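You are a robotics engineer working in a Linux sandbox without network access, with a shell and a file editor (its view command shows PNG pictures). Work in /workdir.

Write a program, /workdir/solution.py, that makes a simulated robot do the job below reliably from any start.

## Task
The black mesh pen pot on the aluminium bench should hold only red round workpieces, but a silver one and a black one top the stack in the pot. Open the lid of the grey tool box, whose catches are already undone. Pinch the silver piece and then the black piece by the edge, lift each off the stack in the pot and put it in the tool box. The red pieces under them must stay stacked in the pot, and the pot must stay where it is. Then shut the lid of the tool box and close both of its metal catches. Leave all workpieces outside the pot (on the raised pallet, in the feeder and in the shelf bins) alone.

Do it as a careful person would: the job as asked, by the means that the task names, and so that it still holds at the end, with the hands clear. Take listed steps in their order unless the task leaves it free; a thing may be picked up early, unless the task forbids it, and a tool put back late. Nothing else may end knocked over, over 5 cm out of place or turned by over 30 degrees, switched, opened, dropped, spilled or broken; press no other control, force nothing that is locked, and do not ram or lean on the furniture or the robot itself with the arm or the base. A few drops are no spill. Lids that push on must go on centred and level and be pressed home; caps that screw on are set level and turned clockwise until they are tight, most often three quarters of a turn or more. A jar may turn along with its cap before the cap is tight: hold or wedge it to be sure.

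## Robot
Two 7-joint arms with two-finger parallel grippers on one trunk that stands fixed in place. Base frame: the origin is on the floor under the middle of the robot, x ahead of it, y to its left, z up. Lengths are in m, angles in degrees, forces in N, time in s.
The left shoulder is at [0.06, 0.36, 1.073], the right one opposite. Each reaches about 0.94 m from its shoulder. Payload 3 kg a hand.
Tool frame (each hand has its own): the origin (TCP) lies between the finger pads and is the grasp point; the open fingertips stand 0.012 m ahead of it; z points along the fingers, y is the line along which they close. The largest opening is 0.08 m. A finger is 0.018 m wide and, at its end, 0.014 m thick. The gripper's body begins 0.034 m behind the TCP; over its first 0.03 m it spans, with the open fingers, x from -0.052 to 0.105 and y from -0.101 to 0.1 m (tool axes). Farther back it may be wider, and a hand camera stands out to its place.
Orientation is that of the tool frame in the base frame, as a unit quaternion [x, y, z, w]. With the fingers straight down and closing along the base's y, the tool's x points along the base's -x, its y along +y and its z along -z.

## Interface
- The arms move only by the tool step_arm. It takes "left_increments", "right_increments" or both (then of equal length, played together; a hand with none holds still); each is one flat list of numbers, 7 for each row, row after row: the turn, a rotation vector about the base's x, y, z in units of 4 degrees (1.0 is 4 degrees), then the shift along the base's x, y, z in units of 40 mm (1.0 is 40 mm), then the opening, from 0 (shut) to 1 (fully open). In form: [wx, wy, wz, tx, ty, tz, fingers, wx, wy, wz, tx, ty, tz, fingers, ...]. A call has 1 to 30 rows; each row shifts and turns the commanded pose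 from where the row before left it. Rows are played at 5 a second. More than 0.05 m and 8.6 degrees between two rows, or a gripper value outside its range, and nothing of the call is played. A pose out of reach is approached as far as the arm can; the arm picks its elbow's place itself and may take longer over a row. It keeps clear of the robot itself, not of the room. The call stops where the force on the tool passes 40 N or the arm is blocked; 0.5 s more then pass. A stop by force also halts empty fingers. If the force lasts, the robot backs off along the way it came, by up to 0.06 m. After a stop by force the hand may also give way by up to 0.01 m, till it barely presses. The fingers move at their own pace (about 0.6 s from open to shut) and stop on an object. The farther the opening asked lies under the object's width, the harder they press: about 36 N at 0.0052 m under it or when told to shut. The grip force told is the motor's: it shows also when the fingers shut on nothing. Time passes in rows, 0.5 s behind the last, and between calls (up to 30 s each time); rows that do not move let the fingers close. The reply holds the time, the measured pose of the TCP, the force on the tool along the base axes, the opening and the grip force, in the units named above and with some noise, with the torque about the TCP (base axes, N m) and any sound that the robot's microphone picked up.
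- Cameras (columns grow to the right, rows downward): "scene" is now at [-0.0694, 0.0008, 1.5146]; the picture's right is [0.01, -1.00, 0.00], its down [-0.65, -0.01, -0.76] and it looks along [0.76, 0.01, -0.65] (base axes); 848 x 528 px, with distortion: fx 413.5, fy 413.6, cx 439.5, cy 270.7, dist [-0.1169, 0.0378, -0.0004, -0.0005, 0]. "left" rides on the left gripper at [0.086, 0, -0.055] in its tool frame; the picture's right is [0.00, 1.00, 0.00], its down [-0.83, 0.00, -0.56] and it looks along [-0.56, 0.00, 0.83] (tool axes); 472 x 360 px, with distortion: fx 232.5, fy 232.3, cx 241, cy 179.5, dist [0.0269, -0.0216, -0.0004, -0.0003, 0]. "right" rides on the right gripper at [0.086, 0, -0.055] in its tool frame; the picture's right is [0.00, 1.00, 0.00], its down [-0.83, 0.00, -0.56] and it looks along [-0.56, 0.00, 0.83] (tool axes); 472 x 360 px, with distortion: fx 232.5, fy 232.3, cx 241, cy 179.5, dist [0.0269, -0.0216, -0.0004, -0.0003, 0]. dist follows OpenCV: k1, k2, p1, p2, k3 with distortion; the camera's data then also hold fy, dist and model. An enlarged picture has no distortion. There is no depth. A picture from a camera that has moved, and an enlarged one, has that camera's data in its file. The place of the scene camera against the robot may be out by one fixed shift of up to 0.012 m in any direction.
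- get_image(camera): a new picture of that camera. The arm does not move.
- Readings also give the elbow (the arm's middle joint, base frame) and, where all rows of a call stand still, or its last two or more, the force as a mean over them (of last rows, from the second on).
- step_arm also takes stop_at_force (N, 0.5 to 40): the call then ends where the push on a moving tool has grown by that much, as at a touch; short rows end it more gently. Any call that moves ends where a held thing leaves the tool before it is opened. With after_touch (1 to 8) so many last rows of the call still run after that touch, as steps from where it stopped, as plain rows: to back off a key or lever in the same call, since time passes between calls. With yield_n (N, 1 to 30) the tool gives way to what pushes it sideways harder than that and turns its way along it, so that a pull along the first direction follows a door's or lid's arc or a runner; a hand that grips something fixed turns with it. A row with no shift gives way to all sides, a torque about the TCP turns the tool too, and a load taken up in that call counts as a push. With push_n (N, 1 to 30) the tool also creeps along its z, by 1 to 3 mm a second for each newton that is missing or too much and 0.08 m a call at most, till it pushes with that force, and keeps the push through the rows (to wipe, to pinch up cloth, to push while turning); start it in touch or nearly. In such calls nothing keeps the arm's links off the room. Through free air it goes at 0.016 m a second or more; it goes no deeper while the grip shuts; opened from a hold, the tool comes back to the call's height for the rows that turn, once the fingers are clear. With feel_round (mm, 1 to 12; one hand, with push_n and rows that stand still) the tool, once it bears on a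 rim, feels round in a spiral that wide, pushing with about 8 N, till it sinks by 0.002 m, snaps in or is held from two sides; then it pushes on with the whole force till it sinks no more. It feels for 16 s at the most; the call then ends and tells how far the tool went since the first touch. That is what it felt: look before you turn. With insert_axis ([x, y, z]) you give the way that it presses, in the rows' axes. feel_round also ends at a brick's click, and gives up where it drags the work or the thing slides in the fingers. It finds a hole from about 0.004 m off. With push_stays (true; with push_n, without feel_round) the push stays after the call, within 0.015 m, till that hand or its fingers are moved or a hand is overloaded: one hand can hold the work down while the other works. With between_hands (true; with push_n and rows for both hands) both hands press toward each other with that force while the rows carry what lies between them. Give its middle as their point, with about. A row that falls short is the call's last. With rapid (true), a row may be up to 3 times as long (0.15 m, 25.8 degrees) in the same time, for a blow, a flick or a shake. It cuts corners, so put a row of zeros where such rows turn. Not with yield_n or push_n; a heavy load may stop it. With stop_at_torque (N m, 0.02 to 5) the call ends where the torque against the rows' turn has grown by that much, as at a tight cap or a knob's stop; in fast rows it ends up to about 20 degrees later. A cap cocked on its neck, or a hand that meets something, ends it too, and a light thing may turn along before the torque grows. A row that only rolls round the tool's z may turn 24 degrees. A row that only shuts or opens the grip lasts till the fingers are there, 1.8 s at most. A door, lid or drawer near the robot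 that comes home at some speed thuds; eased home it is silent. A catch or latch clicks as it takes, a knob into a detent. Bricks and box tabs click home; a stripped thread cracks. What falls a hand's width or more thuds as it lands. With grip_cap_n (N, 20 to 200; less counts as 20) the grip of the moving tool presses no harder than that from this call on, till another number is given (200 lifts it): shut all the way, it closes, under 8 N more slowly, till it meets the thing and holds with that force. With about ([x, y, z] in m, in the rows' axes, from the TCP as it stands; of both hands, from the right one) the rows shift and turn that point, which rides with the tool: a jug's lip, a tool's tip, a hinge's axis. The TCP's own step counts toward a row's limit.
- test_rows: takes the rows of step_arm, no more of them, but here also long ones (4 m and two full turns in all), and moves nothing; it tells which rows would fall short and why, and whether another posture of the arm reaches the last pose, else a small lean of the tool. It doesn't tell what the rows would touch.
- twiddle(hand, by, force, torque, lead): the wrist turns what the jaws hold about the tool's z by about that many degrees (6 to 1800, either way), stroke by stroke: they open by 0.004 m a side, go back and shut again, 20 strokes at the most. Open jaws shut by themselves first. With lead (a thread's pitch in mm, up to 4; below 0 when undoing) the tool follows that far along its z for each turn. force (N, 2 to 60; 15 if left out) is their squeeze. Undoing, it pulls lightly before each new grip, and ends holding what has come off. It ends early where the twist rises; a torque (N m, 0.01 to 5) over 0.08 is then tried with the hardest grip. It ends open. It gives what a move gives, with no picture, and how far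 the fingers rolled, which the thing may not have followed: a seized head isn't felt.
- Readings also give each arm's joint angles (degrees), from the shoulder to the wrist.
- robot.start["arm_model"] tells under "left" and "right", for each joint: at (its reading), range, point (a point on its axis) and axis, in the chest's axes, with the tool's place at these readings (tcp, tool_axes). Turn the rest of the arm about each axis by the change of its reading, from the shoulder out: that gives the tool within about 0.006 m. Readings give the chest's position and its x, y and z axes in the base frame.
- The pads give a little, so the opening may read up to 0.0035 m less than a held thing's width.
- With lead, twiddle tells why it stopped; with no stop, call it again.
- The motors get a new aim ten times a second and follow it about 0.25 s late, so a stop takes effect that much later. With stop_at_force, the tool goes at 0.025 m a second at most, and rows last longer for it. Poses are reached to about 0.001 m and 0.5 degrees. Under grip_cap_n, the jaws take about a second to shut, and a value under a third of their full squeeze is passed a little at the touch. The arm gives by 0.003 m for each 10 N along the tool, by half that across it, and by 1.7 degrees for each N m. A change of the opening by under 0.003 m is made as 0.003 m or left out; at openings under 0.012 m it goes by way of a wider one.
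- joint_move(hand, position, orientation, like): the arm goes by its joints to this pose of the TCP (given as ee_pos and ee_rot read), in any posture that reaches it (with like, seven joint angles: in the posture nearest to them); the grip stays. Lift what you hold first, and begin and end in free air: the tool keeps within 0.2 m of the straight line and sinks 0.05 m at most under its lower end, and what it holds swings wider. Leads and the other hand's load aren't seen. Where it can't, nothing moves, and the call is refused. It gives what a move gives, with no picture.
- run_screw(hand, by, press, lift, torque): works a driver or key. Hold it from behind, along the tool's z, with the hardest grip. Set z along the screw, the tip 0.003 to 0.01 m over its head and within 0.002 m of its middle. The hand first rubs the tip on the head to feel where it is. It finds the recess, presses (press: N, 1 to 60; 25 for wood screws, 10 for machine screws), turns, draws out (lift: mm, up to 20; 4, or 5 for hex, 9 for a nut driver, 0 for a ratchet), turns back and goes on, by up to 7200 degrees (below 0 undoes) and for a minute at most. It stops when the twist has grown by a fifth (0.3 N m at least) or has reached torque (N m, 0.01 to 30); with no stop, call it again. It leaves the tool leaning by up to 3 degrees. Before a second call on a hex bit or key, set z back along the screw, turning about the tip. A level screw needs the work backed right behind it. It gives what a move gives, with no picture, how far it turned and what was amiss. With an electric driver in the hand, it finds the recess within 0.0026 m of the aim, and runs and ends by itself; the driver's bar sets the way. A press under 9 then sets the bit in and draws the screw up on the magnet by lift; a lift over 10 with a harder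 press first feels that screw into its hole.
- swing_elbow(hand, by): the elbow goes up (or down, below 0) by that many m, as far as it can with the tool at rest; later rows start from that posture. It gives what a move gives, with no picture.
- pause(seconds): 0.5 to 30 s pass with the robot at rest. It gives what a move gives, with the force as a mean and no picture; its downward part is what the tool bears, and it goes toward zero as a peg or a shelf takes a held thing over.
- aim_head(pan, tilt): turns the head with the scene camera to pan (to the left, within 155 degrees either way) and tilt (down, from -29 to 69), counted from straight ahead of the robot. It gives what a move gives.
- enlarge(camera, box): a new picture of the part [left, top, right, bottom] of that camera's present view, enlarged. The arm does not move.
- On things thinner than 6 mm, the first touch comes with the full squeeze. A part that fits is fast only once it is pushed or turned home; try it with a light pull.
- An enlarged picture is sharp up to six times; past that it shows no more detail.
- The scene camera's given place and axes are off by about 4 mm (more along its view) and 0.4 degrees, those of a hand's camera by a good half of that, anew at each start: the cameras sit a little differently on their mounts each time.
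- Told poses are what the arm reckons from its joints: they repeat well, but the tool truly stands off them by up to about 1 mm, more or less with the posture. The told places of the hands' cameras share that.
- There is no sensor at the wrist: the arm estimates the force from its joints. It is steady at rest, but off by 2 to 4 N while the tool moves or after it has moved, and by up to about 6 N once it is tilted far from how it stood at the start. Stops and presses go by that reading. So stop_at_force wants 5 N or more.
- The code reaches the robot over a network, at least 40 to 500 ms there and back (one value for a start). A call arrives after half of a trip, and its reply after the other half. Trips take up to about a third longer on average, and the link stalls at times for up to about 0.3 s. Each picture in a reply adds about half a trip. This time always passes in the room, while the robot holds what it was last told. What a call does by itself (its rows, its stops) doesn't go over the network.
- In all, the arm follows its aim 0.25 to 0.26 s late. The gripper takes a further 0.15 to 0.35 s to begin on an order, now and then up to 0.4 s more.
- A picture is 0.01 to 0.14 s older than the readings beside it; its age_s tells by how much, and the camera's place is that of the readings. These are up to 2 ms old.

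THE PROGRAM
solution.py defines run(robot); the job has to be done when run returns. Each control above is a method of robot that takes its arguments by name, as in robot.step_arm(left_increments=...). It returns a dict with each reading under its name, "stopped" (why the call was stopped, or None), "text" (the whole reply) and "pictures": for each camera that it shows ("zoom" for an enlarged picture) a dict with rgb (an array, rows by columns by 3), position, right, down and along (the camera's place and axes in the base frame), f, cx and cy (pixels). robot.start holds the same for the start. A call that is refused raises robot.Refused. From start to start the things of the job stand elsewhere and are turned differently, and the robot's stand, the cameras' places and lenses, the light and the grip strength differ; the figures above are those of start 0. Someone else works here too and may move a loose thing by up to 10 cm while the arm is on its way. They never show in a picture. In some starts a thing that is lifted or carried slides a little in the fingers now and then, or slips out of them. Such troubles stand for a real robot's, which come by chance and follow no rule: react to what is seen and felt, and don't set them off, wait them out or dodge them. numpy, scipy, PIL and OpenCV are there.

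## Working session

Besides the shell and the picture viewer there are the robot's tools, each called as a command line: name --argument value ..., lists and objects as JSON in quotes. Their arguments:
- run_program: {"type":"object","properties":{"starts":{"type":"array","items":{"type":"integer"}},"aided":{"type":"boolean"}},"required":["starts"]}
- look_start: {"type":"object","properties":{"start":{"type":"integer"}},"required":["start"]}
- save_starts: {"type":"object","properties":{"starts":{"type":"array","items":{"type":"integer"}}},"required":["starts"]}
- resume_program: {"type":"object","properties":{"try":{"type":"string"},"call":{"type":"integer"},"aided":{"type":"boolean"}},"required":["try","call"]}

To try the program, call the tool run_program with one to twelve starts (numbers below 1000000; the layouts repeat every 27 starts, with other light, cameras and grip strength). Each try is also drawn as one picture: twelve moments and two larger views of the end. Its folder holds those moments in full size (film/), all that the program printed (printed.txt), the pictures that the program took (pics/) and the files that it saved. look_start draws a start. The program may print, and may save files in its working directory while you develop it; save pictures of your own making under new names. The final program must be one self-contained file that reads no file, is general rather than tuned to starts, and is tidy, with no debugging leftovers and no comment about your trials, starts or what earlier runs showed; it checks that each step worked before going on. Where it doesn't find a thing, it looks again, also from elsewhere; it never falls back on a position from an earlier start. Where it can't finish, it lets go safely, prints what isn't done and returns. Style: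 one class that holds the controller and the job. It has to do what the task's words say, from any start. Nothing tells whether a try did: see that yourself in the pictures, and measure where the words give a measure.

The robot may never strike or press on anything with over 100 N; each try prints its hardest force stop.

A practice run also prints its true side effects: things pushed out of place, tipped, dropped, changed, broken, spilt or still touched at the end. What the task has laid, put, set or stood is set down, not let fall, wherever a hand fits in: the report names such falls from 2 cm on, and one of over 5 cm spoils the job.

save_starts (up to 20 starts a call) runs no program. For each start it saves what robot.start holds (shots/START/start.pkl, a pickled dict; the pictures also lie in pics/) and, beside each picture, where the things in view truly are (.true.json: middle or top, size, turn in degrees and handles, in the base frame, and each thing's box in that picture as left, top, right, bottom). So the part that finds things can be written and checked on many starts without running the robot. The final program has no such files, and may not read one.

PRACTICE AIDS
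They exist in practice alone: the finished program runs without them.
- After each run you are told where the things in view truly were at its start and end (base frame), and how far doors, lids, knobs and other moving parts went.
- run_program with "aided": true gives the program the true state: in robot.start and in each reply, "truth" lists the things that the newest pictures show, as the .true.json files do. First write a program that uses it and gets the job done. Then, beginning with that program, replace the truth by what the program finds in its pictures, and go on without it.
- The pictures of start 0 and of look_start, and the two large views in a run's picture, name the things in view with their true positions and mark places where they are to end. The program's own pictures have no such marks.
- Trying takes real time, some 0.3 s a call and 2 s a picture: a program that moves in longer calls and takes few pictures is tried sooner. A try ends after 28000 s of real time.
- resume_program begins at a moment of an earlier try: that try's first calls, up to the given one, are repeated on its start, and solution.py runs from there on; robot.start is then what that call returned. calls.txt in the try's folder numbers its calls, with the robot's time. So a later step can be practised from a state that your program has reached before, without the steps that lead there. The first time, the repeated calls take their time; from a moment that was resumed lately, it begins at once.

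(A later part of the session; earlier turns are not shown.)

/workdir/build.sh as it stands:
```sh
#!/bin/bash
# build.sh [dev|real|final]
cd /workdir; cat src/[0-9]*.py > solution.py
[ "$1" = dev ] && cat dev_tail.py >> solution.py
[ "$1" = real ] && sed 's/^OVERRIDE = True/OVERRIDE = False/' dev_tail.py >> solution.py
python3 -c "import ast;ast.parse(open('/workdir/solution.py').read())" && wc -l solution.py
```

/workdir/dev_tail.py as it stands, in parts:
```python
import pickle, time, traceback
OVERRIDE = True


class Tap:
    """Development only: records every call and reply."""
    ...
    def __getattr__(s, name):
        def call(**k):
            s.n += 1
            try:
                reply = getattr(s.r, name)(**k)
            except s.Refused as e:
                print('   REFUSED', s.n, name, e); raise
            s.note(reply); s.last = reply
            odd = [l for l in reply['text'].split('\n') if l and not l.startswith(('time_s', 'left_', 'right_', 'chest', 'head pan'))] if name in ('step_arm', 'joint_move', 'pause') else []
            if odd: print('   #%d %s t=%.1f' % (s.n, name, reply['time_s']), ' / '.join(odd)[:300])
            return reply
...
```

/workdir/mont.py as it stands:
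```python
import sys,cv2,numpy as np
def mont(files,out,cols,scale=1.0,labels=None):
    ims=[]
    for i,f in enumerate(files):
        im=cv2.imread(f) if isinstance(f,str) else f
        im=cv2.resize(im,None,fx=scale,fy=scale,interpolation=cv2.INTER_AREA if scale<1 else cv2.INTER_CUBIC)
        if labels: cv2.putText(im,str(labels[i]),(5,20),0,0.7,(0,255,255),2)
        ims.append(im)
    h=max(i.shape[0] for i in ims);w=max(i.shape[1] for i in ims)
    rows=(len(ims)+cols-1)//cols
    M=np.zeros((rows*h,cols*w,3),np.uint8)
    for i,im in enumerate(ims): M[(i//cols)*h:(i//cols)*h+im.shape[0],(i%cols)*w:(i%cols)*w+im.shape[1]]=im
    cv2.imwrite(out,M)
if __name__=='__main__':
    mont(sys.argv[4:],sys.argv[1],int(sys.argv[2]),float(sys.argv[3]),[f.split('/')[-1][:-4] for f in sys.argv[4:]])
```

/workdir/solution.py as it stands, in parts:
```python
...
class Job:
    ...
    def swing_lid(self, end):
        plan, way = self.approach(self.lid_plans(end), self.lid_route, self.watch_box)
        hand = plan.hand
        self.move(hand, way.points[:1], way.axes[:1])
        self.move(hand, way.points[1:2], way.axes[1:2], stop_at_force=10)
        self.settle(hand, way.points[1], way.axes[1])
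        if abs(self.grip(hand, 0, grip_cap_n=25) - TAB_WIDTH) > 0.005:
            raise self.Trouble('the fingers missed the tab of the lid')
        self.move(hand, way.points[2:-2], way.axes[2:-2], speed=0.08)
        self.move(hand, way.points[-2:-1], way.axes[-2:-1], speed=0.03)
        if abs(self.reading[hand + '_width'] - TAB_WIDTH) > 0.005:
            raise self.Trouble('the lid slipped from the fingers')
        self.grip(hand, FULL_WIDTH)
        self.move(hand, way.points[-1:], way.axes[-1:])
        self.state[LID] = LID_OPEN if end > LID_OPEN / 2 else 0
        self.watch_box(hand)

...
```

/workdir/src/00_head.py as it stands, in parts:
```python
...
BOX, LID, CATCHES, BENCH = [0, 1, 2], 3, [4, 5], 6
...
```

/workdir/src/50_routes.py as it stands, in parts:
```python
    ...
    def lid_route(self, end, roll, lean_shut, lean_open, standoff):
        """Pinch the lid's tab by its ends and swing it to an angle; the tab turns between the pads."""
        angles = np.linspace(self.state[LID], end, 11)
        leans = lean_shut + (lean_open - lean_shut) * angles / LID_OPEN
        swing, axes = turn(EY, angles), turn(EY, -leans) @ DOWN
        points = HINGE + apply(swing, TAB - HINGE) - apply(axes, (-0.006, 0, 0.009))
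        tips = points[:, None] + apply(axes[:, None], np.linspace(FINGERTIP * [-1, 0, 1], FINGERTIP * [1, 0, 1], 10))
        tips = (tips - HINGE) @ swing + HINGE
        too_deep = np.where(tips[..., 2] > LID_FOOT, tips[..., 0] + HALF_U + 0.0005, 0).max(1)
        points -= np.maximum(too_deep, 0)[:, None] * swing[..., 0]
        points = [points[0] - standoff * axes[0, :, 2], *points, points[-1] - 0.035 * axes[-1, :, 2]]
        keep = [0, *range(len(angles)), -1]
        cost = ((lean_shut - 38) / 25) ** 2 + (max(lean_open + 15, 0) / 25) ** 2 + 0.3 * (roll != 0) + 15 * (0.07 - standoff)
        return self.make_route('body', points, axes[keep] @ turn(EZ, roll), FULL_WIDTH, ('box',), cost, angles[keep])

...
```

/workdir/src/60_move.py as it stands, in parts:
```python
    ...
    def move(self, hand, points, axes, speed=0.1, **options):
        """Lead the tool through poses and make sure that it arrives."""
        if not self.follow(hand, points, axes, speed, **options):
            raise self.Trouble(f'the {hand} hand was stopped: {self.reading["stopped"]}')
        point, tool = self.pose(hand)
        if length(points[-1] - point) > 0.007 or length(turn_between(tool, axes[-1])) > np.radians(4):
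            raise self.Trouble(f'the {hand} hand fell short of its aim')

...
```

```bash
cd /workdir; sed -i "s/'chest', 'head pan'))\]/'chest', 'head pan', 'left joints', 'right joints'))]/" dev_tail.py; grep -v "joints allow.*\]$" runs/009_start23/printed.txt | sed 's/left joints allow[^/]*//' | cut -c1-200
```

```text
survey #8 t=10 share 0.29 box err uv [ 1.5 -0.9] yaw 0.04 lid -0.0 catches [100.0, 100.0] stack err [-2.1 -1.4] lean [0. 0.] topz 0.897 bench -1.7
PLAN lid_route left cost 2.3 [104.0, 180, 34, 8, 0.07] [20, 124, 120, 20]
box #13 t=23 share 0.71 box err uv [ 0.7 -0.2] yaw 0.02 lid -0.0 catches [100.0, 100.0] bench -0.9
  grip #17 0 -> 0.0698 24.4 at [0.4591, -0.1377, 0.9132] F [0.8, -0.4, 0.3]
  grip #20 0.08 -> 0.0799 0.0 at [0.7024, -0.0216, 1.1139] F [-0.9, -0.2, -0.8]
box #22 t=42 share 0.55 box err uv [ 0.2 -2.1] yaw 0.01 lid 105.0 catches [100.0, 100.0] bench 0.0
PLAN pick_route left cost 2.0 [0.128, 0.014, 180, 0] [22, 130, 190, 36]
pot #28 t=52 share 0.69 stack err [-0.7 -0.4] lean [-0.4 -0. ] topz 0.897 bench 0.0
  grip #29 0.056 -> 0.0559 0.1 at [0.5303, 0.2094, 0.9762] F [-0.3, 0.2, 0.2]
pot #31 t=54 share 0.69 stack err [-0.3 -0.6] lean [-0.5 -0. ] topz 0.897 bench -0.0
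  grip #33 0 -> 0.0394 24.5 at [0.5298, 0.2099, 0.9064] F [-0.2, 0.7, 1.6]
pot #35 t=61 share 0.72 stack err [-0.5 -0.3] lean [-0.3  0.2] topz 0.874 bench -0.0
PLAN stow_route left cost 1.5 [-0.025, 0.075, 180, 0, 0] [10, 50, 184, 56]
  travel posture off by 3.0 [-3.  0.  3. -0. -1.  0.  1.]
box #39 t=67 share 0.62 box err uv [ 5.4 -3.1] yaw 0.17 lid 105.0 catches [100.0, 100.0] bench -0.2
   #41 step_arm t=73.3 / stopped in row 10 (left hand): the force on the tool changed by as much as was asked; the commanded pose now lies on the row's line, as far along as the tool got
  grip #42 0.056 -> 0.0564 0.0 at [0.5101, -0.0297, 0.8048] F [-0.3, -0.2, 0.5]
box #44 t=77 share 0.66 box err uv [ 5.2 -2.9] yaw 0.14 lid 105.0 catches [100.0, 100.0] bench -0.2
PLAN pick_route left cost 1.5 [0.105, 0.006, 180, 0] [21, 127, 190, 35]
pot #48 t=83 share 0.75 stack err [ 0.1 -0.2] lean [-0.3  0.3] topz 0.874 bench -0.0
pot #50 t=85 share 0.70 stack err [ 0.2 -0.6] lean [-0.1  0.1] topz 0.874 bench -0.0
  grip #53 0 -> 0.0391 23.8 at [0.5298, 0.2105, 0.8913] F [-1.3, -0.4, -0.7]
pot #55 t=92 share 0.71 stack err [-0.3 -0.5] lean [-0.3  0. ] topz 0.852 bench 0.0
PLAN stow_route left cost 1.4 [-0.025, -0.03, 180, 0, 0] [11, 58, 187, 54]
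box #60 t=100 share 0.61 box err uv [5.1 0.3] yaw 0.23 lid 105.0 catches [100.0, 100.0] bench -0.1
   #62 step_arm t=106.2 / stopped in row 10 (left hand): the force on the tool changed by as much as was asked; the commanded pose now lies on the row's line, as far along as the tool got
  grip #63 0.056 -> 0.0559 0.0 at [0.554, -0.1258, 0.8121] F [0.3, -0.2, 0.4]
box #65 t=110 share 0.56 box err uv [5. 0.] yaw 0.30 lid 105.0 catches [100.0, 100.0] bench -0.1
PLAN lid_route left cost 2.5 [0, 180, 41, 8, 0.04] [25, 127, 112, 17]
box #68 t=114 share 0.61 box err uv [ 0.5 -1.8] yaw 0.05 lid 105.0 catches [100.0, 100.0] bench -0.0
  grip #69 0.08 -> 0.0799 0.1 at [0.7004, -0.023, 1.1534] F [-0.7, -0.7, -0.9]
  grip #73 0 -> 0.0698 24.0 at [0.7055, -0.0204, 1.1136] F [1.1, 1.3, 0.4]
   #75 step_arm t=129.5 / heard: thud
  grip #76 0.08 -> 0.0799 0.0 at [0.4587, -0.1365, 0.911] F [-0.2, 1.0, 1.4]
box #78 t=133 share 0.64 box err uv [ 0.3 -0.9] yaw -0.02 lid -0.0 catches [100.0, 100.0] bench 0.0
PLAN catch_route left cost 3.1 [4, 180, 50, -16, 0] [20, 109, 99, 35]
box #81 t=137 share 0.68 box err uv [ 0.1 -1.4] yaw -0.02 lid -0.0 catches [100.0, 100.0] bench 0.0
  grip #82 0.0 -> 0.0 17.0 at [0.3081, -0.0536, 0.8788] F [-0.3, -0.1, 2.6]
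   #85 step_arm t=146.7 / heard: click
box #87 t=148 share 0.72 box err uv [ 0.2 -0.9] yaw -0.18 lid -0.0 catches [0.0, 100.0] bench -0.1
PLAN catch_route left cost 3.8 [5, 145, 34, 0, 0] [10, 97, 59, 42]
box #90 t=152 share 0.64 box err uv [-0.2  1.3] yaw 0.17 lid -0.0 catches [0.0, 100.0] bench -0.0
   #93 step_arm t=161.1 / heard: click
box #95 t=162 share 0.73 box err uv [0.4 0.8] yaw 0.05 lid -0.0 catches [0.0, 0.0] bench -0.0
END t=170 calls 99 cpu 15
```

View /workdir/runs/009_start23/film.png

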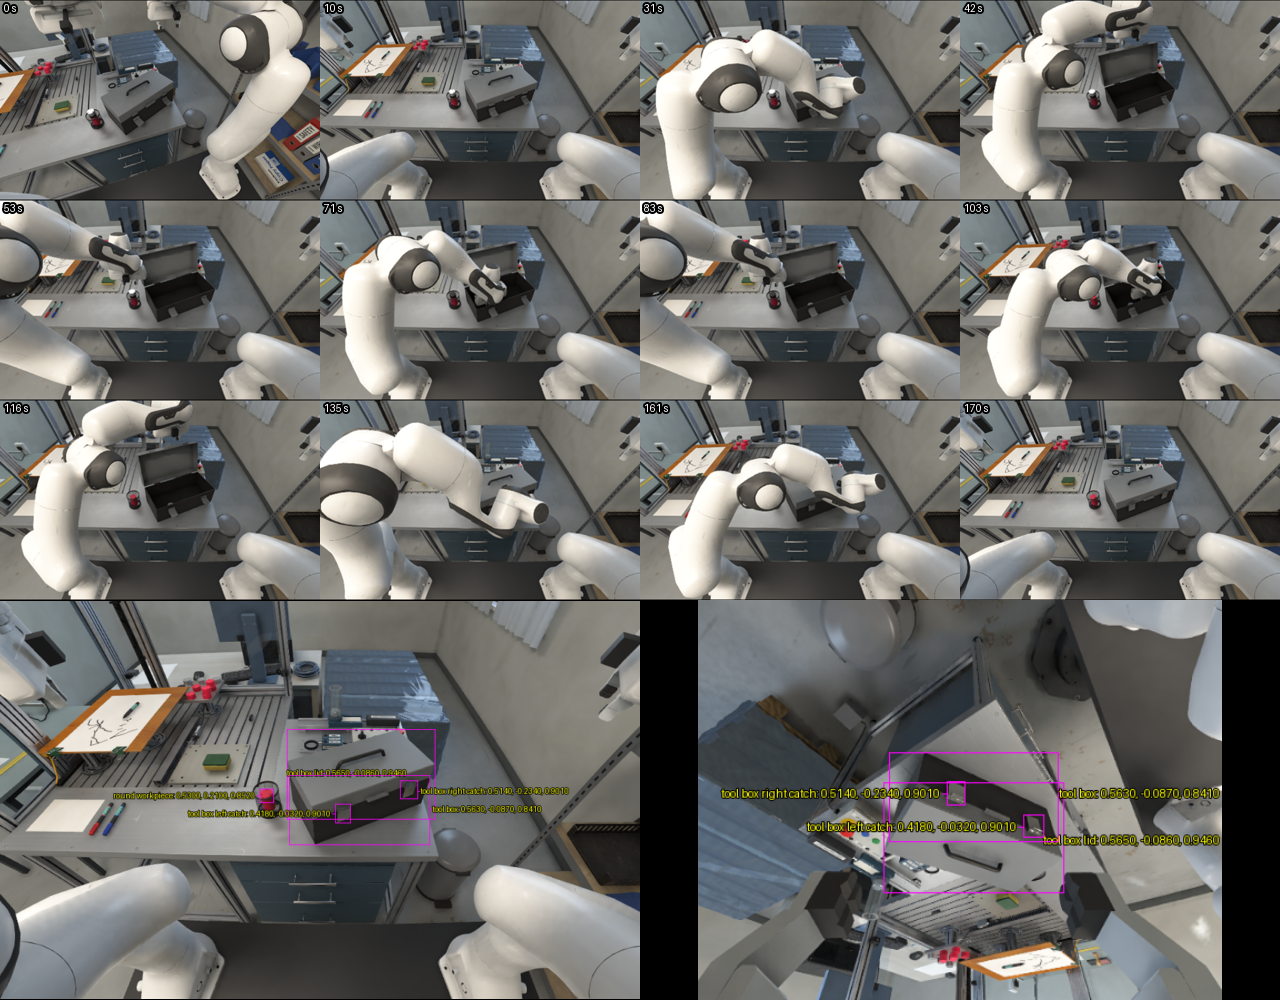

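```bash
cd /workdir; python3 - <<'E'
p='/workdir/dev_tail.py'; s=open(p).read()
s=s.replace("OVERRIDE = True\n","OVERRIDE = True\nLOG = open('log.txt', 'w'); say = print\ndef print(*a): say(*a, file=LOG, flush=True)\n")
open(p,'w').write(s)
p='/workdir/src/80_job.py'; s=open(p).read()
s=s.replace("""        self.move(hand, way.points[2:-2], way.axes[2:-2], speed=0.08)
        self.move(hand, way.points[-2:-1], way.axes[-2:-1], speed=0.03)
""","""        self.move(hand, way.points[2:-2], way.axes[2:-2], speed=0.08)
        self.move(hand, way.points[-2:-1], way.axes[-2:-1], speed=0.005)
""")
open(p,'w').write(s)
p='/workdir/src/50_routes.py'; s=open(p).read()
s=s.replace("angles = np.linspace(self.state[LID], end, 11)","angles = np.append(np.linspace(self.state[LID], end + np.sign(self.state[LID] - end) * 3, 11), end)")
open(p,'w').write(s)
E
./build.sh dev
```

```text
1158 solution.py
```

run_program --starts '[1,2,3,9,15,16]' --aided true

```text
start 1: the program ran to its end; ended at 195 s after 101 calls; force stops 0; side effects: none; picture: runs/010_start1/film.png
truly, at the start (base frame, m): tool box lid middle [0.432, -0.124, 0.946], turned to -0.0 degrees (shut 0.0, open 105.0); round workpiece middle [0.48, 0.21, 0.897], turned -90.0 degrees; tool box middle [0.43, -0.125, 0.841], turned 7.0 degrees; round workpiece middle [0.48, 0.21, 0.874], turned -90.0 degrees; tool box left catch middle [0.289, -0.03, 0.861], turned to 100.0 degrees (shut 0.0, open 100.0); tool box right catch middle [0.317, -0.252, 0.861], turned to 100.0 degrees (shut 0.0, open 100.0); round workpiece middle [0.48, 0.21, 0.852], turned -90.0 degrees
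truly, at the end (base frame, m): tool box lid middle [0.431, -0.122, 0.946], turned to -0.0 degrees (shut 0.0, open 105.0); tool box middle [0.429, -0.122, 0.841], turned 6.0 degrees; tool box left catch middle [0.311, -0.022, 0.901], turned to 0.0 degrees (shut 0.0, open 100.0); tool box right catch middle [0.335, -0.245, 0.901], turned to 0.0 degrees (shut 0.0, open 100.0); round workpiece middle [0.48, 0.21, 0.852], turned -90.0 degrees
truly, parts that move: tool box lid turns from 0 (shut) to 105 (open) degrees: -0 at the start, -0 to 105 on the way, -0 at the end; tool box left catch turns from 0 (shut) to 100 (open) degrees: 100 at the start, -0 to 100 on the way, 0 at the end; tool box right catch turns from 0 (shut) to 100 (open) degrees: 100 at the start, -0 to 100 on the way, 0 at the end; main switch turns from 0 (shut) to 90 (open) degrees: 0 at the start, 0 to 0 on the way, 0 at the end; FEED key slides from 0 (shut) to 2 (open) mm: -0 at the start, -0 to -0 on the way, -0 at the end; TEST key slides from 0 (shut) to 2 (open) mm: -0 at the start, -0 to -0 on the way, -0 at the end; emergency stop button slides from 0 (shut) to 6 (open) mm: 0 at the start, 0 to 0 on the way, 0 at the end; top bench drawer unit drawer slides from 0 (shut) to 455 (open) mm: 0 at the start, 0 to 0 on the way, 0 at the end

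start 2: the program ran to its end; ended at 63 s after 33 calls; force stops 0; side effects: none; picture: runs/010_start2/film.png
truly, at the start (base frame, m): tool box lid middle [0.52, -0.036, 0.946], turned to -0.0 degrees (shut 0.0, open 105.0); round workpiece middle [0.53, 0.21, 0.897], turned -90.0 degrees; tool box middle [0.52, -0.038, 0.841], turned 112.0 degrees; round workpiece middle [0.53, 0.21, 0.874], turned -90.0 degrees; tool box left catch middle [0.465, -0.199, 0.861], turned to 100.0 degrees (shut 0.0, open 100.0); tool box right catch middle [0.672, -0.114, 0.861], turned to 100.0 degrees (shut 0.0, open 100.0); round workpiece middle [0.53, 0.21, 0.852], turned -90.0 degrees
truly, at the end (base frame, m): tool box lid middle [0.455, 0.123, 0.994], turned to 105.0 degrees (shut 0.0, open 105.0); round workpiece middle [0.579, 0.426, 0.794], turned -35.0 degrees; tool box middle [0.52, -0.037, 0.841], turned 112.0 degrees; round workpiece middle [0.53, 0.21, 0.874], turned -90.0 degrees; tool box left catch middle [0.465, -0.198, 0.861], turned to 100.0 degrees (shut 0.0, open 100.0); tool box right catch middle [0.672, -0.114, 0.861], turned to 100.0 degrees (shut 0.0, open 100.0); round workpiece middle [0.53, 0.21, 0.852], turned -90.0 degrees; round workpiece middle [0.53, 0.21, 0.829], turned -90.0 degrees; pen pot middle [0.53, 0.21, 0.829], turned -90.0 degrees; round workpiece middle [0.53, 0.21, 0.807], turned -90.0 degrees; eraser middle [0.53, 0.21, 0.79], turned -90.0 degrees
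truly, parts that move: tool box lid turns from 0 (shut) to 105 (open) degrees: -0 at the start, -0 to 105 on the way, 105 at the end; tool box left catch turns from 0 (shut) to 100 (open) degrees: 100 at the start, 100 to 100 on the way, 100 at the end; tool box right catch turns from 0 (shut) to 100 (open) degrees: 100 at the start, 100 to 100 on the way, 100 at the end; FEED key slides from 0 (shut) to 2 (open) mm: -0 at the start, -0 to -0 on the way, -0 at the end; TEST key slides from 0 (shut) to 2 (open) mm: -0 at the start, -0 to -0 on the way, -0 at the end; main switch turns from 0 (shut) to 90 (open) degrees: 0 at the start, 0 to 0 on the way, 0 at the end; emergency stop button slides from 0 (shut) to 6 (open) mm: 0 at the start, 0 to 0 on the way, 0 at the end; top bench drawer unit drawer slides from 0 (shut) to 455 (open) mm: 0 at the start, 0 to 0 on the way, 0 at the end

start 3: the program ran to its end; ended at 182 s after 104 calls; force stops 0; side effects: none; picture: runs/010_start3/film.png
truly, at the start (base frame, m): tool box lid middle [0.629, -0.106, 0.946], turned to -0.0 degrees (shut 0.0, open 105.0); round workpiece middle [0.877, 0.057, 0.897], turned -135.0 degrees; tool box middle [0.628, -0.104, 0.841], turned -47.0 degrees; round workpiece middle [0.877, 0.057, 0.874], turned -135.0 degrees; tool box left catch middle [0.624, 0.066, 0.861], turned to 100.0 degrees (shut 0.0, open 100.0); tool box right catch middle [0.459, -0.086, 0.861], turned to 100.0 degrees (shut 0.0, open 100.0); round workpiece middle [0.877, 0.057, 0.852], turned -135.0 degrees
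truly, at the end (base frame, m): tool box lid middle [0.629, -0.105, 0.946], turned to -0.0 degrees (shut 0.0, open 105.0); round workpiece middle [0.549, -0.127, 0.795], turned 22.0 degrees; tool box middle [0.628, -0.104, 0.841], turned -47.0 degrees; round workpiece middle [0.623, -0.054, 0.795], turned 22.0 degrees; tool box left catch middle [0.637, 0.051, 0.901], turned to 0.0 degrees (shut 0.0, open 100.0); tool box right catch middle [0.473, -0.101, 0.901], turned to 0.0 degrees (shut 0.0, open 100.0)
truly, parts that move: tool box lid turns from 0 (shut) to 105 (open) degrees: -0 at the start, -0 to 105 on the way, -0 at the end; tool box left catch turns from 0 (shut) to 100 (open) degrees: 100 at the start, -0 to 100 on the way, 0 at the end; tool box right catch turns from 0 (shut) to 100 (open) degrees: 100 at the start, -0 to 100 on the way, 0 at the end; main switch turns from 0 (shut) to 90 (open) degrees: 0 at the start, 0 to 0 on the way, 0 at the end; FEED key slides from 0 (shut) to 2 (open) mm: -0 at the start, -0 to -0 on the way, -0 at the end; TEST key slides from 0 (shut) to 2 (open) mm: -0 at the start, -0 to -0 on the way, -0 at the end; emergency stop button slides from 0 (shut) to 6 (open) mm: 0 at the start, 0 to 0 on the way, 0 at the end; top bench drawer unit drawer slides from 0 (shut) to 455 (open) mm: 0 at the start, 0 to 0 on the way, 0 at the end

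start 9: the program ran to its end; ended at 166 s after 98 calls; force stops 0; side effects: none; picture: runs/010_start9/film.png
truly, at the start (base frame, m): tool box lid middle [0.588, -0.069, 0.946], turned to -0.0 degrees (shut 0.0, open 105.0); round workpiece middle [0.58, 0.21, 0.897], turned -90.0 degrees; tool box middle [0.588, -0.067, 0.841], turned -107.0 degrees; round workpiece middle [0.58, 0.21, 0.874], turned -90.0 degrees; tool box left catch middle [0.732, 0.023, 0.861], turned to 100.0 degrees (shut 0.0, open 100.0); tool box right catch middle [0.518, 0.088, 0.861], turned to 100.0 degrees (shut 0.0, open 100.0); round workpiece middle [0.58, 0.21, 0.852], turned -90.0 degrees
truly, at the end (base frame, m): tool box lid middle [0.587, -0.071, 0.946], turned to -0.0 degrees (shut 0.0, open 105.0); tool box middle [0.587, -0.069, 0.841], turned -107.0 degrees; tool box right catch middle [0.511, 0.066, 0.901], turned to 0.0 degrees (shut 0.0, open 100.0); round workpiece middle [0.58, 0.21, 0.852], turned -90.0 degrees
truly, parts that move: tool box lid turns from 0 (shut) to 105 (open) degrees: -0 at the start, -0 to 105 on the way, -0 at the end; tool box left catch turns from 0 (shut) to 100 (open) degrees: 100 at the start, -0 to 100 on the way, 0 at the end; tool box right catch turns from 0 (shut) to 100 (open) degrees: 100 at the start, -0 to 100 on the way, 0 at the end; main switch turns from 0 (shut) to 90 (open) degrees: 0 at the start, 0 to 0 on the way, 0 at the end; FEED key slides from 0 (shut) to 2 (open) mm: -0 at the start, -0 to -0 on the way, -0 at the end; top bench drawer unit drawer slides from 0 (shut) to 455 (open) mm: 0 at the start, 0 to 0 on the way, 0 at the end; TEST key slides from 0 (shut) to 2 (open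) mm: -0 at the start, -0 to -0 on the way, -0 at the end; emergency stop button slides from 0 (shut) to 6 (open) mm: 0 at the start, 0 to 0 on the way, 0 at the end

start 15: the program ran to its end; ended at 176 s after 102 calls; force stops 0; side effects: none; picture: runs/010_start15/film.png
truly, at the start (base frame, m): tool box lid middle [0.581, -0.008, 0.946], turned to -0.0 degrees (shut 0.0, open 105.0); round workpiece middle [0.53, 0.26, 0.897], turned -90.0 degrees; tool box middle [0.582, -0.009, 0.841], turned 133.0 degrees; round workpiece middle [0.53, 0.26, 0.874], turned -90.0 degrees; tool box left catch middle [0.588, -0.179, 0.861], turned to 100.0 degrees (shut 0.0, open 100.0); tool box right catch middle [0.751, -0.025, 0.861], turned to 100.0 degrees (shut 0.0, open 100.0); round workpiece middle [0.53, 0.26, 0.852], turned -90.0 degrees
truly, at the end (base frame, m): tool box lid middle [0.579, -0.008, 0.946], turned to -0.0 degrees (shut 0.0, open 105.0); round workpiece middle [0.601, 0.077, 0.795], turned 78.0 degrees; tool box middle [0.58, -0.009, 0.841], turned 133.0 degrees; round workpiece middle [0.529, 0.003, 0.795], turned 76.0 degrees; tool box right catch middle [0.749, -0.027, 0.861], turned to 100.0 degrees (shut 0.0, open 100.0); round workpiece middle [0.53, 0.26, 0.852], turned -90.0 degrees; emergency stop button middle [0.875, -0.218, 0.859], slid to 0.0 (shut 0.0, open 0.006); feeder pusher middle [1.03, -0.037, 0.812], slid to 0.0 (shut 0.0, open 0.075); round workpiece middle [1.03, 0.04, 0.856], turned -10.0 degrees; round workpiece middle [1.03, 0.04, 0.834], turned -50.0 degrees; top bench drawer unit drawer middle [0.6, 0.12, 0.553], slid to 0.0 (shut 0.0, open 0.455); round workpiece middle [0.53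, 0.26, 0.829], turned -90.0 degrees; pen pot middle [0.53, 0.26, 0.829], turned -90.0 degrees; round workpiece middle [0.53, 0.26, 0.807], turned -90.0 degrees; eraser middle [0.53, 0.26, 0.79], turned -90.0 degrees
truly, parts that move: tool box lid turns from 0 (shut) to 105 (open) degrees: -0 at the start, -0 to 105 on the way, -0 at the end; tool box left catch turns from 0 (shut) to 100 (open) degrees: 100 at the start, -0 to 100 on the way, 0 at the end; tool box right catch turns from 0 (shut) to 100 (open) degrees: 100 at the start, 100 to 100 on the way, 100 at the end; emergency stop button slides from 0 (shut) to 6 (open) mm: 0 at the start, 0 to 0 on the way, 0 at the end; TEST key slides from 0 (shut) to 2 (open) mm: -0 at the start, -0 to -0 on the way, -0 at the end; FEED key slides from 0 (shut) to 2 (open) mm: -0 at the start, -0 to -0 on the way, -0 at the end; main switch turns from 0 (shut) to 90 (open) degrees: 0 at the start, 0 to 0 on the way, 0 at the end; feeder pusher slides from 0 (shut) to 75 (open) mm: 0 at the start, 0 to 0 on the way, 0 at the end

start 16: the program ran to its end; ended at 214 s after 111 calls; force stops 0; side effects: none; picture: runs/010_start16/film.png
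truly, at the start (base frame, m): tool box lid middle [0.475, -0.123, 0.946], turned to -0.0 degrees (shut 0.0, open 105.0); round workpiece middle [0.48, 0.21, 0.897], turned -90.0 degrees; tool box middle [0.476, -0.124, 0.841], turned 149.0 degrees; round workpiece middle [0.48, 0.21, 0.874], turned -90.0 degrees; tool box left catch middle [0.529, -0.286, 0.861], turned to 100.0 degrees (shut 0.0, open 100.0); tool box right catch middle [0.644, -0.093, 0.861], turned to 100.0 degrees (shut 0.0, open 100.0); round workpiece middle [0.48, 0.21, 0.852], turned -90.0 degrees; round workpiece middle [0.48, 0.21, 0.829], turned -90.0 degrees; pen pot middle [0.48, 0.21, 0.829], turned -90.0 degrees; round workpiece middle [0.48, 0.21, 0.807], turned -90.0 degrees
truly, at the end (base frame, m): tool box lid middle [0.473, -0.123, 0.946], turned to -0.0 degrees (shut 0.0, open 105.0); round workpiece middle [0.479, -0.038, 0.795], turned 167.0 degrees; tool box middle [0.474, -0.124, 0.841], turned 149.0 degrees; round workpiece middle [0.499, -0.1, 0.795], turned 121.0 degrees; tool box left catch middle [0.509, -0.275, 0.901], turned to 0.0 degrees (shut 0.0, open 100.0); tool box right catch middle [0.624, -0.083, 0.901], turned to 0.0 degrees (shut 0.0, open 100.0); round workpiece middle [0.48, 0.21, 0.852], turned -90.0 degrees
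truly, parts that move: tool box lid turns from 0 (shut) to 105 (open) degrees: -0 at the start, -0 to 105 on the way, -0 at the end; tool box left catch turns from 0 (shut) to 100 (open) degrees: 100 at the start, -0 to 100 on the way, 0 at the end; tool box right catch turns from 0 (shut) to 100 (open) degrees: 100 at the start, -0 to 100 on the way, 0 at the end; emergency stop button slides from 0 (shut) to 6 (open) mm: 0 at the start, 0 to 0 on the way, 0 at the end; TEST key slides from 0 (shut) to 2 (open) mm: -0 at the start, -0 to -0 on the way, -0 at the end; FEED key slides from 0 (shut) to 2 (open) mm: -0 at the start, -0 to -0 on the way, -0 at the end; main switch turns from 0 (shut) to 90 (open) degrees: 0 at the start, 0 to 0 on the way, 0 at the end; feeder pusher slides from 0 (shut) to 75 (open) mm: 0 at the start, 0 to 0 on the way, 0 at the end
```

```bash
cd /workdir; tail -n 22 runs/010_start2/log.txt | cut -c1-330; echo; tail -n 16 runs/010_start15/log.txt | cut -c1-250; grep -H -E "heard|REFUSED|trouble|posture off|stopped" runs/010_start*/log.txt | grep -v "as much as was asked" | cut -c6-200 | grep -v click
```

```text
box #19 t=39 share 0.67 box err uv [-0.8  3. ] yaw 0.21 lid 105.0 catches [100.0, 100.0] bench -0.3
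PLAN pick_route left cost 16.4 [0.128, 0.014, 264, 40] [12, 50, 228, 34]
pot #27 t=52 share 0.61 stack err [-0.2  2.1] lean [-0.1  0. ] topz 0.897 bench -0.1
  grip #28 0.056 -> 0.056 0.1 at [0.5351, 0.258, 0.9622] F [0.2, -2.4, 1.0]
pot #30 t=56 share 0.53 stack err [-0.1  1.3] lean [-0.1  0.3] topz 0.897 bench -0.1
  grip #32 0 -> 0.0392 21.8 at [0.5303, 0.2135, 0.9091] F [-0.1, -2.4, 1.4]
   #33 step_arm t=62.9 heard: thud / stopped in row 9 (left hand): the held thing left the tool; the commanded pose is now the measured one
Traceback (most recent call last):
  File "solution.py", line 1154, in run
    job.work()
    ~~~~~~~~^^
  File "solution.py", line 1043, in work
    self.stow_piece(colour, *self.take_piece(colour))
                             ~~~~~~~~~~~~~~~^^^^^^^^
  File "solution.py", line 1017, in take_piece
    self.move(hand, way.points[3:], way.axes[3:], speed=0.05)
    ~~~~~~~~~^^^^^^^^^^^^^^^^^^^^^^^^^^^^^^^^^^^^^^^^^^^^^^^^
  File "solution.py", line 834, in move
    raise self.Trouble(f'the {hand} hand was stopped: {self.reading["stopped"]}')
<run_path>.Job.Trouble: the left hand was stopped: stopped in row 9 (left hand): the held thing left the tool; the commanded pose is now the measured one

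END t=63 calls 33 cpu 6

   #102 step_arm t=176.2 stopped in row 2 (right hand): the force on the tool changed by as much as was asked; the commanded pose now lies on the row's line, as far along as the tool got
Traceback (most recent call last):
  File "solution.py", line 1154, in run
    job.work()
    ~~~~~~~~^^
  File "solution.py", line 1046, in work
    self.close_catch(catch)
    ~~~~~~~~~~~~~~~~^^^^^^^
  File "solution.py", line 999, in close_catch
    self.move(hand, way.points[2:3], way.axes[2:3], stop_at_force=10)
    ~~~~~~~~~^^^^^^^^^^^^^^^^^^^^^^^^^^^^^^^^^^^^^^^^^^^^^^^^^^^^^^^^
  File "solution.py", line 834, in move
    raise self.Trouble(f'the {hand} hand was stopped: {self.reading["stopped"]}')
<run_path>.Job.Trouble: the right hand was stopped: stopped in row 2 (right hand): the force on the tool changed by as much as was asked; the commanded pose now lies on the row's line, as far along as the tool got

END t=176 calls 102 cpu 15
010_start1/log.txt:  travel posture off by 7.9 [-8.  0.  8.  0. -1.  1.  1.]
010_start1/log.txt:  look trouble: the tool box is not as it was
010_start1/log.txt:  look trouble: the tool box is not as it was
010_start1/log.txt:  travel posture off by 3.1 [-2.  0.  3. -0. -2.  0.  1.]
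010_start1/log.txt:  look trouble: the tool box is not as it was
010_start15/log.txt:  travel posture off by 3.1 [-1. -1.  3. -1. -3.  0.  1.]
010_start15/log.txt:  travel posture off by 3.2 [-1. -1.  3. -0. -3.  0.  1.]
010_start15/log.txt:    raise self.Trouble(f'the {hand} hand was stopped: {self.reading["stopped"]}')
010_start16/log.txt:  look trouble: the tool box is not as it was
010_start16/log.txt:  look trouble: the tool box is not as it was
010_start2/log.txt:   #33 step_arm t=62.9 heard: thud / stopped in row 9 (left hand): the held thing left the tool; the commanded pose is now the measured one
010_start2/log.txt:    raise self.Trouble(f'the {hand} hand was stopped: {self.reading["stopped"]}')
010_start2/log.txt:<run_path>.Job.Trouble: the left hand was stopped: stopped in row 9 (left hand): the held thing left the tool; the commanded pose is now the measured one
010_start3/log.txt:  look trouble: the tool box is not as it was
010_start3/log.txt:  travel posture off by 4.6 [-2.  0.  5. -1. -3.  0.  2.]
010_start9/log.txt:  travel posture off by 3.1 [ 3.  0. -3.  0.  0. -0. -0.]
```

View /workdir/runs/010_start2/film.png

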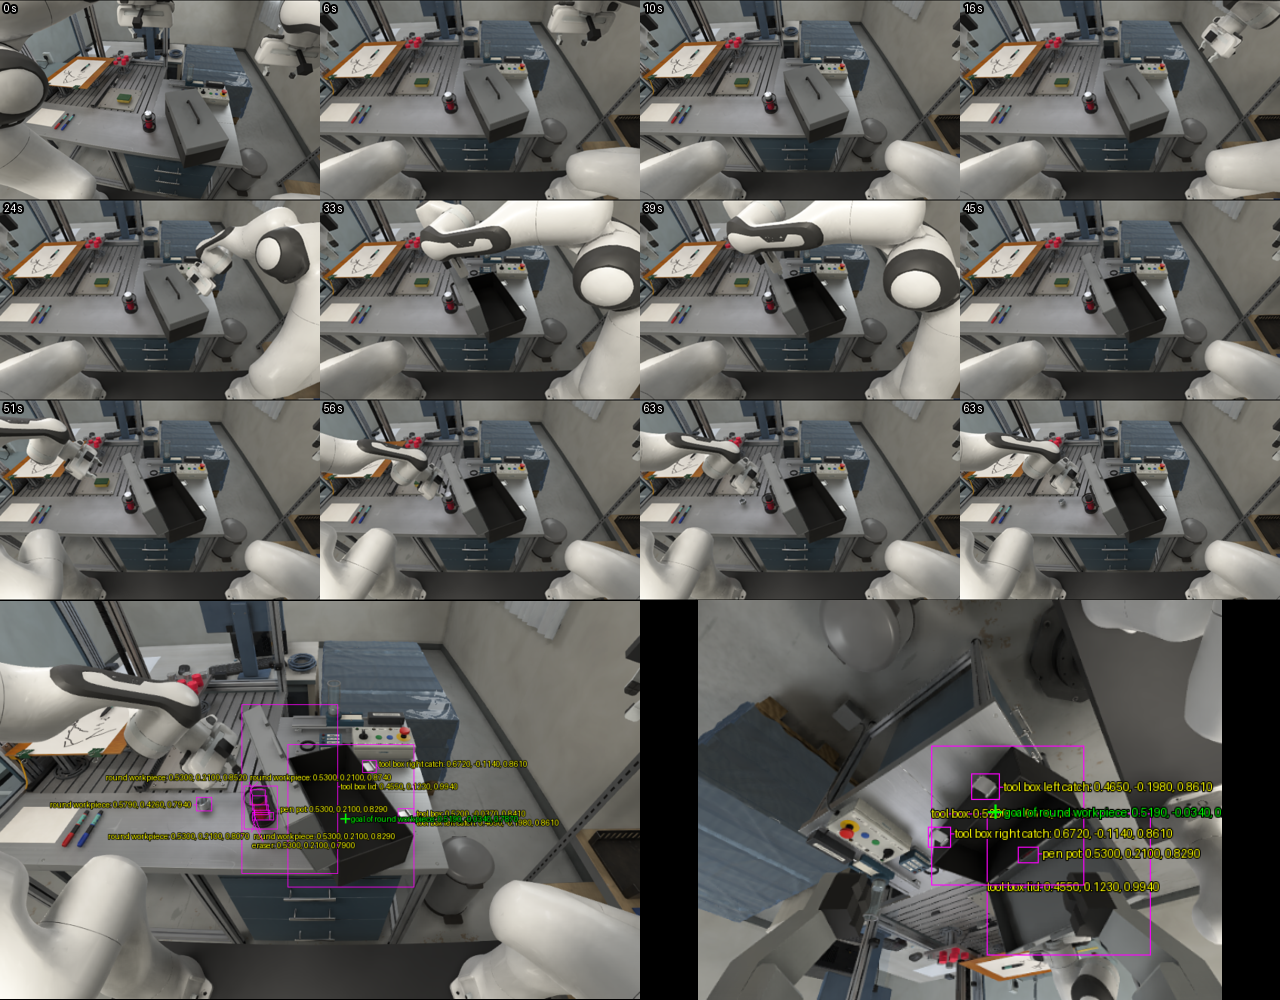

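```bash
cd /workdir; python3 - <<'E'
import pickle
for s in (1,3,9,15,16):
    L=pickle.load(open(f'runs/010_start{s}/looks.pkl','rb'))['looks']
    print(s,[(l['n'],l['reading'][l['camera']+'_grasp_force'],l['reading'][l['camera']+'_width']) for l in L if l['camera']!='scene' and l['held'][l['camera']] is not None])
E
grep -E "grip|PLAN" runs/010_start15/log.txt | cut -c1-150; tail -n 22 runs/010_start15/log.txt | head -7 | cut -c1-200; tail -n 5 runs/010_start2/calls.txt | cut -c1-250
```

```text
1 [(37, 33.6, 0.0389), (41, 33.9, 0.0389), (56, 33.9, 0.0386), (61, 33.9, 0.0386)]
3 [(35, 22.2, 0.0392), (40, 22.2, 0.0392), (56, 22.0, 0.0389), (61, 22.3, 0.0389)]
9 [(30, 38.1, 0.0389), (33, 38.3, 0.0389), (48, 38.4, 0.0389), (51, 38.3, 0.0389)]
15 [(33, 37.9, 0.0388), (41, 37.3, 0.0388), (62, 38.4, 0.0388), (70, 37.5, 0.0384)]
16 [(36, 45.6, 0.0388), (40, 44.6, 0.0388), (64, 44.7, 0.0386), (69, 44.3, 0.0385)]
PLAN lid_route right cost 1.6 [104.0, 180, 34, -5, 0.07] [20, 124, 162, 20]
  grip #17 0 -> 0.07 23.1 at [0.659, -0.092, 0.9137] F [-1.5, 0.6, 2.3]
  grip #20 0.08 -> 0.08 0.1 at [0.4745, 0.1051, 1.1144] F [-0.2, 0.6, 3.0]
PLAN pick_route right cost 11.9 [0.128, 0.014, 324, 32] [15, 53, 69, 12]
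  grip #27 0.056 -> 0.056 0.0 at [0.4989, 0.2831, 0.9678] F [0.6, -0.3, -0.3]
  grip #31 0 -> 0.0388 37.5 at [0.5277, 0.2609, 0.9094] F [0.6, 1.9, 0.0]
PLAN stow_route right cost 5.3 [0.04, -0.075, 0, 16, 0] [5, 46, 193, 45]
  grip #44 0.056 -> 0.0556 0.1 at [0.6065, 0.0737, 0.8118] F [-2.3, -0.5, 2.4]
PLAN pick_route right cost 10.3 [0.105, 0.006, 324, 24] [6, 29, 86, 17]
  grip #60 0 -> 0.0388 37.4 at [0.5303, 0.2593, 0.8934] F [-1.9, -0.7, 0.3]
PLAN stow_route right cost 3.9 [0.04, 0.03, 0, 16, 0] [7, 38, 196, 58]
  grip #73 0.056 -> 0.0556 0.2 at [0.5296, 0.0029, 0.8183] F [-2.1, 0.6, 0.8]
PLAN lid_route right cost 1.5 [0, 0, 41, -5, 0.07] [13, 127, 192, 45]
  grip #79 0.08 -> 0.0796 0.0 at [0.4675, 0.1122, 1.1843] F [-0.4, 1.8, -1.2]
  grip #84 0 -> 0.07 23.9 at [0.4716, 0.1087, 1.1147] F [-4.4, -1.7, 1.1]
  grip #87 0.08 -> 0.08 0.1 at [0.6588, -0.0927, 0.9131] F [-2.1, 2.1, 2.7]
PLAN catch_route right cost 2.7 [4, 0, 41, 0, 0] [16, 88, 217, 52]
  grip #92 0.0 -> 0.0 29.0 at [0.6408, -0.2382, 0.8958] F [-1.5, -0.1, 2.2]
PLAN catch_route right cost 3.5 [5, 0, 34, -16, 0] [11, 58, 200, 26]
box #91 t=157 share 0.70 box err uv [1.2 0.7] yaw 0.04 lid -0.0 catches [100.0, 100.0] bench 0.0
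  grip #92 0.0 -> 0.0 29.0 at [0.6408, -0.2382, 0.8958] F [-1.5, -0.1, 2.2]
   #95 step_arm t=167.4 heard: click
box #97 t=169 share 0.70 box err uv [1.2 1.2] yaw -0.02 lid -0.0 catches [0.0, 100.0] bench 0.0
PLAN catch_route right cost 3.5 [5, 0, 34, -16, 0] [11, 58, 200, 26]
box #100 t=173 share 0.78 box err uv [1.2 2.7] yaw -0.13 lid -0.0 catches [0.0, 100.0] bench -0.0
   #102 step_arm t=176.2 stopped in row 2 (right hand): the force on the tool changed by as much as was asked; the commanded pose now lies on the row's line, as far along as the tool got
29 55.8 s step_arm
30 56.0 s get_image
31 58.3 s step_arm
32 60.2 s step_arm
33 62.9 s step_arm
```

View /workdir/runs/010_start15/film.png

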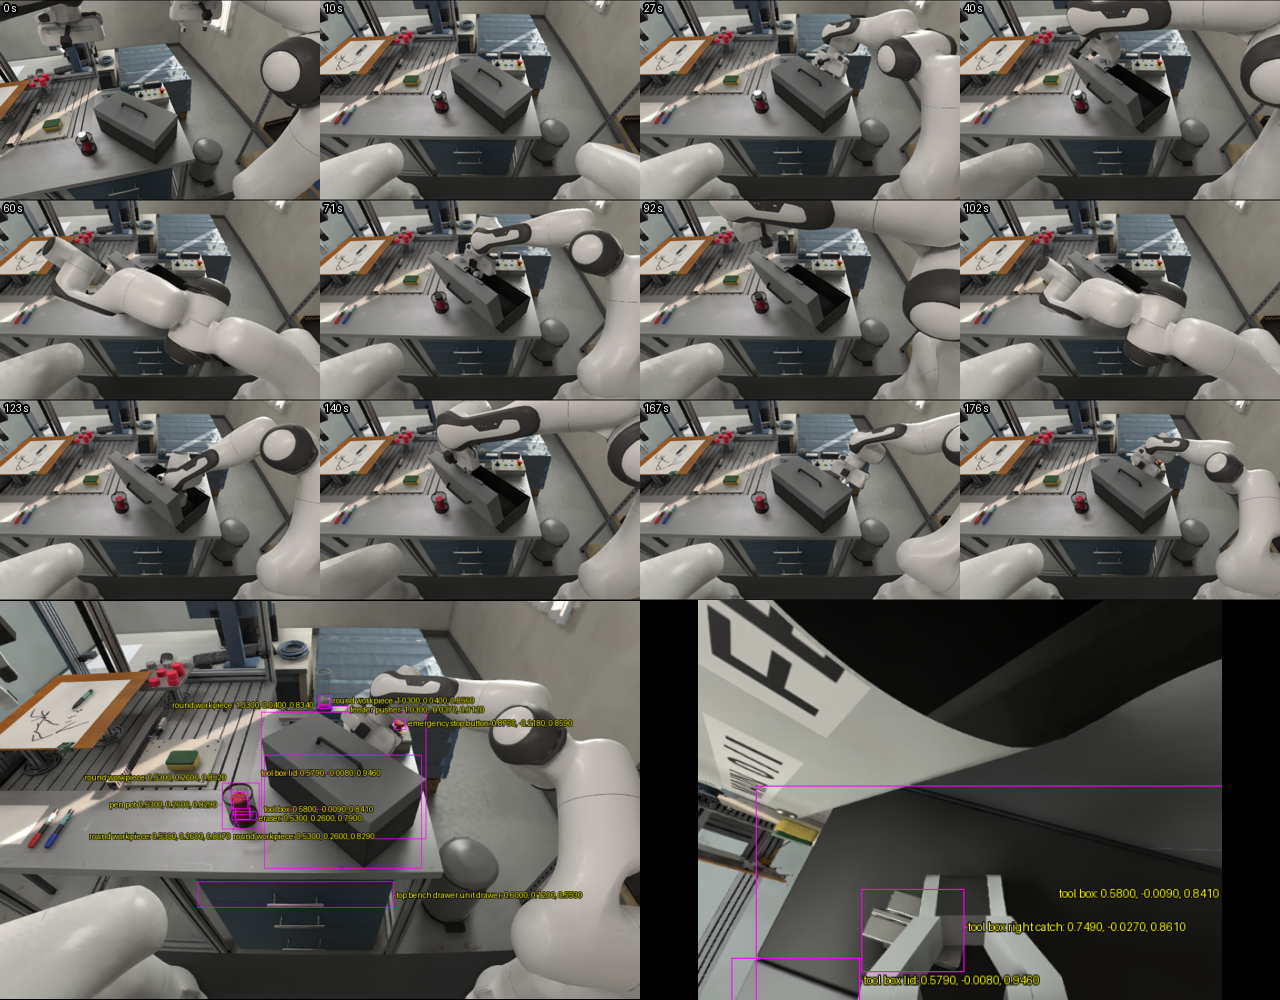

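```bash
cd /workdir; python3 - <<'E'
import pickle,json,numpy as np,cv2
from mont import mont
seen={}
for s in range(27):
    th={}
    for c in ['scene','left','right']:
        for t in json.load(open(f'shots/{s}/pics/000_{c}.true.json'))['things']: th[t['name']]=t
    print(s,[ (n[:4],th[n]['centre']) for n in ('emergency stop button','main switch','FEED key','TEST key') if n in th][:2],end='; ')
    seen.update(th)
print(); print(list(seen))
for n in ('emergency stop button','main switch','FEED key','TEST key'):
    if n in seen: print(seen[n])
ims=[]
for s in (15,3,16):
    L=pickle.load(open(f'runs/010_start{s}/looks.pkl','rb'))['looks']
    ims+=[cv2.resize(l['picture']['rgb'][...,::-1],None,fx=360/l['picture']['rgb'].shape[0],fy=360/l['picture']['rgb'].shape[0]) for l in L[:3]]
mont(ims,'v/m.png',3,0.9)
E
```

```text
0 []; 1 []; 2 []; 3 []; 4 []; 5 []; 6 []; 7 []; 8 []; 9 []; 10 []; 11 []; 12 []; 13 []; 14 []; 15 []; 16 []; 17 []; 18 []; 19 []; 20 []; 21 []; 22 []; 23 []; 24 []; 25 []; 26 []; 
['tool box lid', 'round workpiece', 'tool box', 'tool box left catch', 'tool box right catch', 'pen pot']
```

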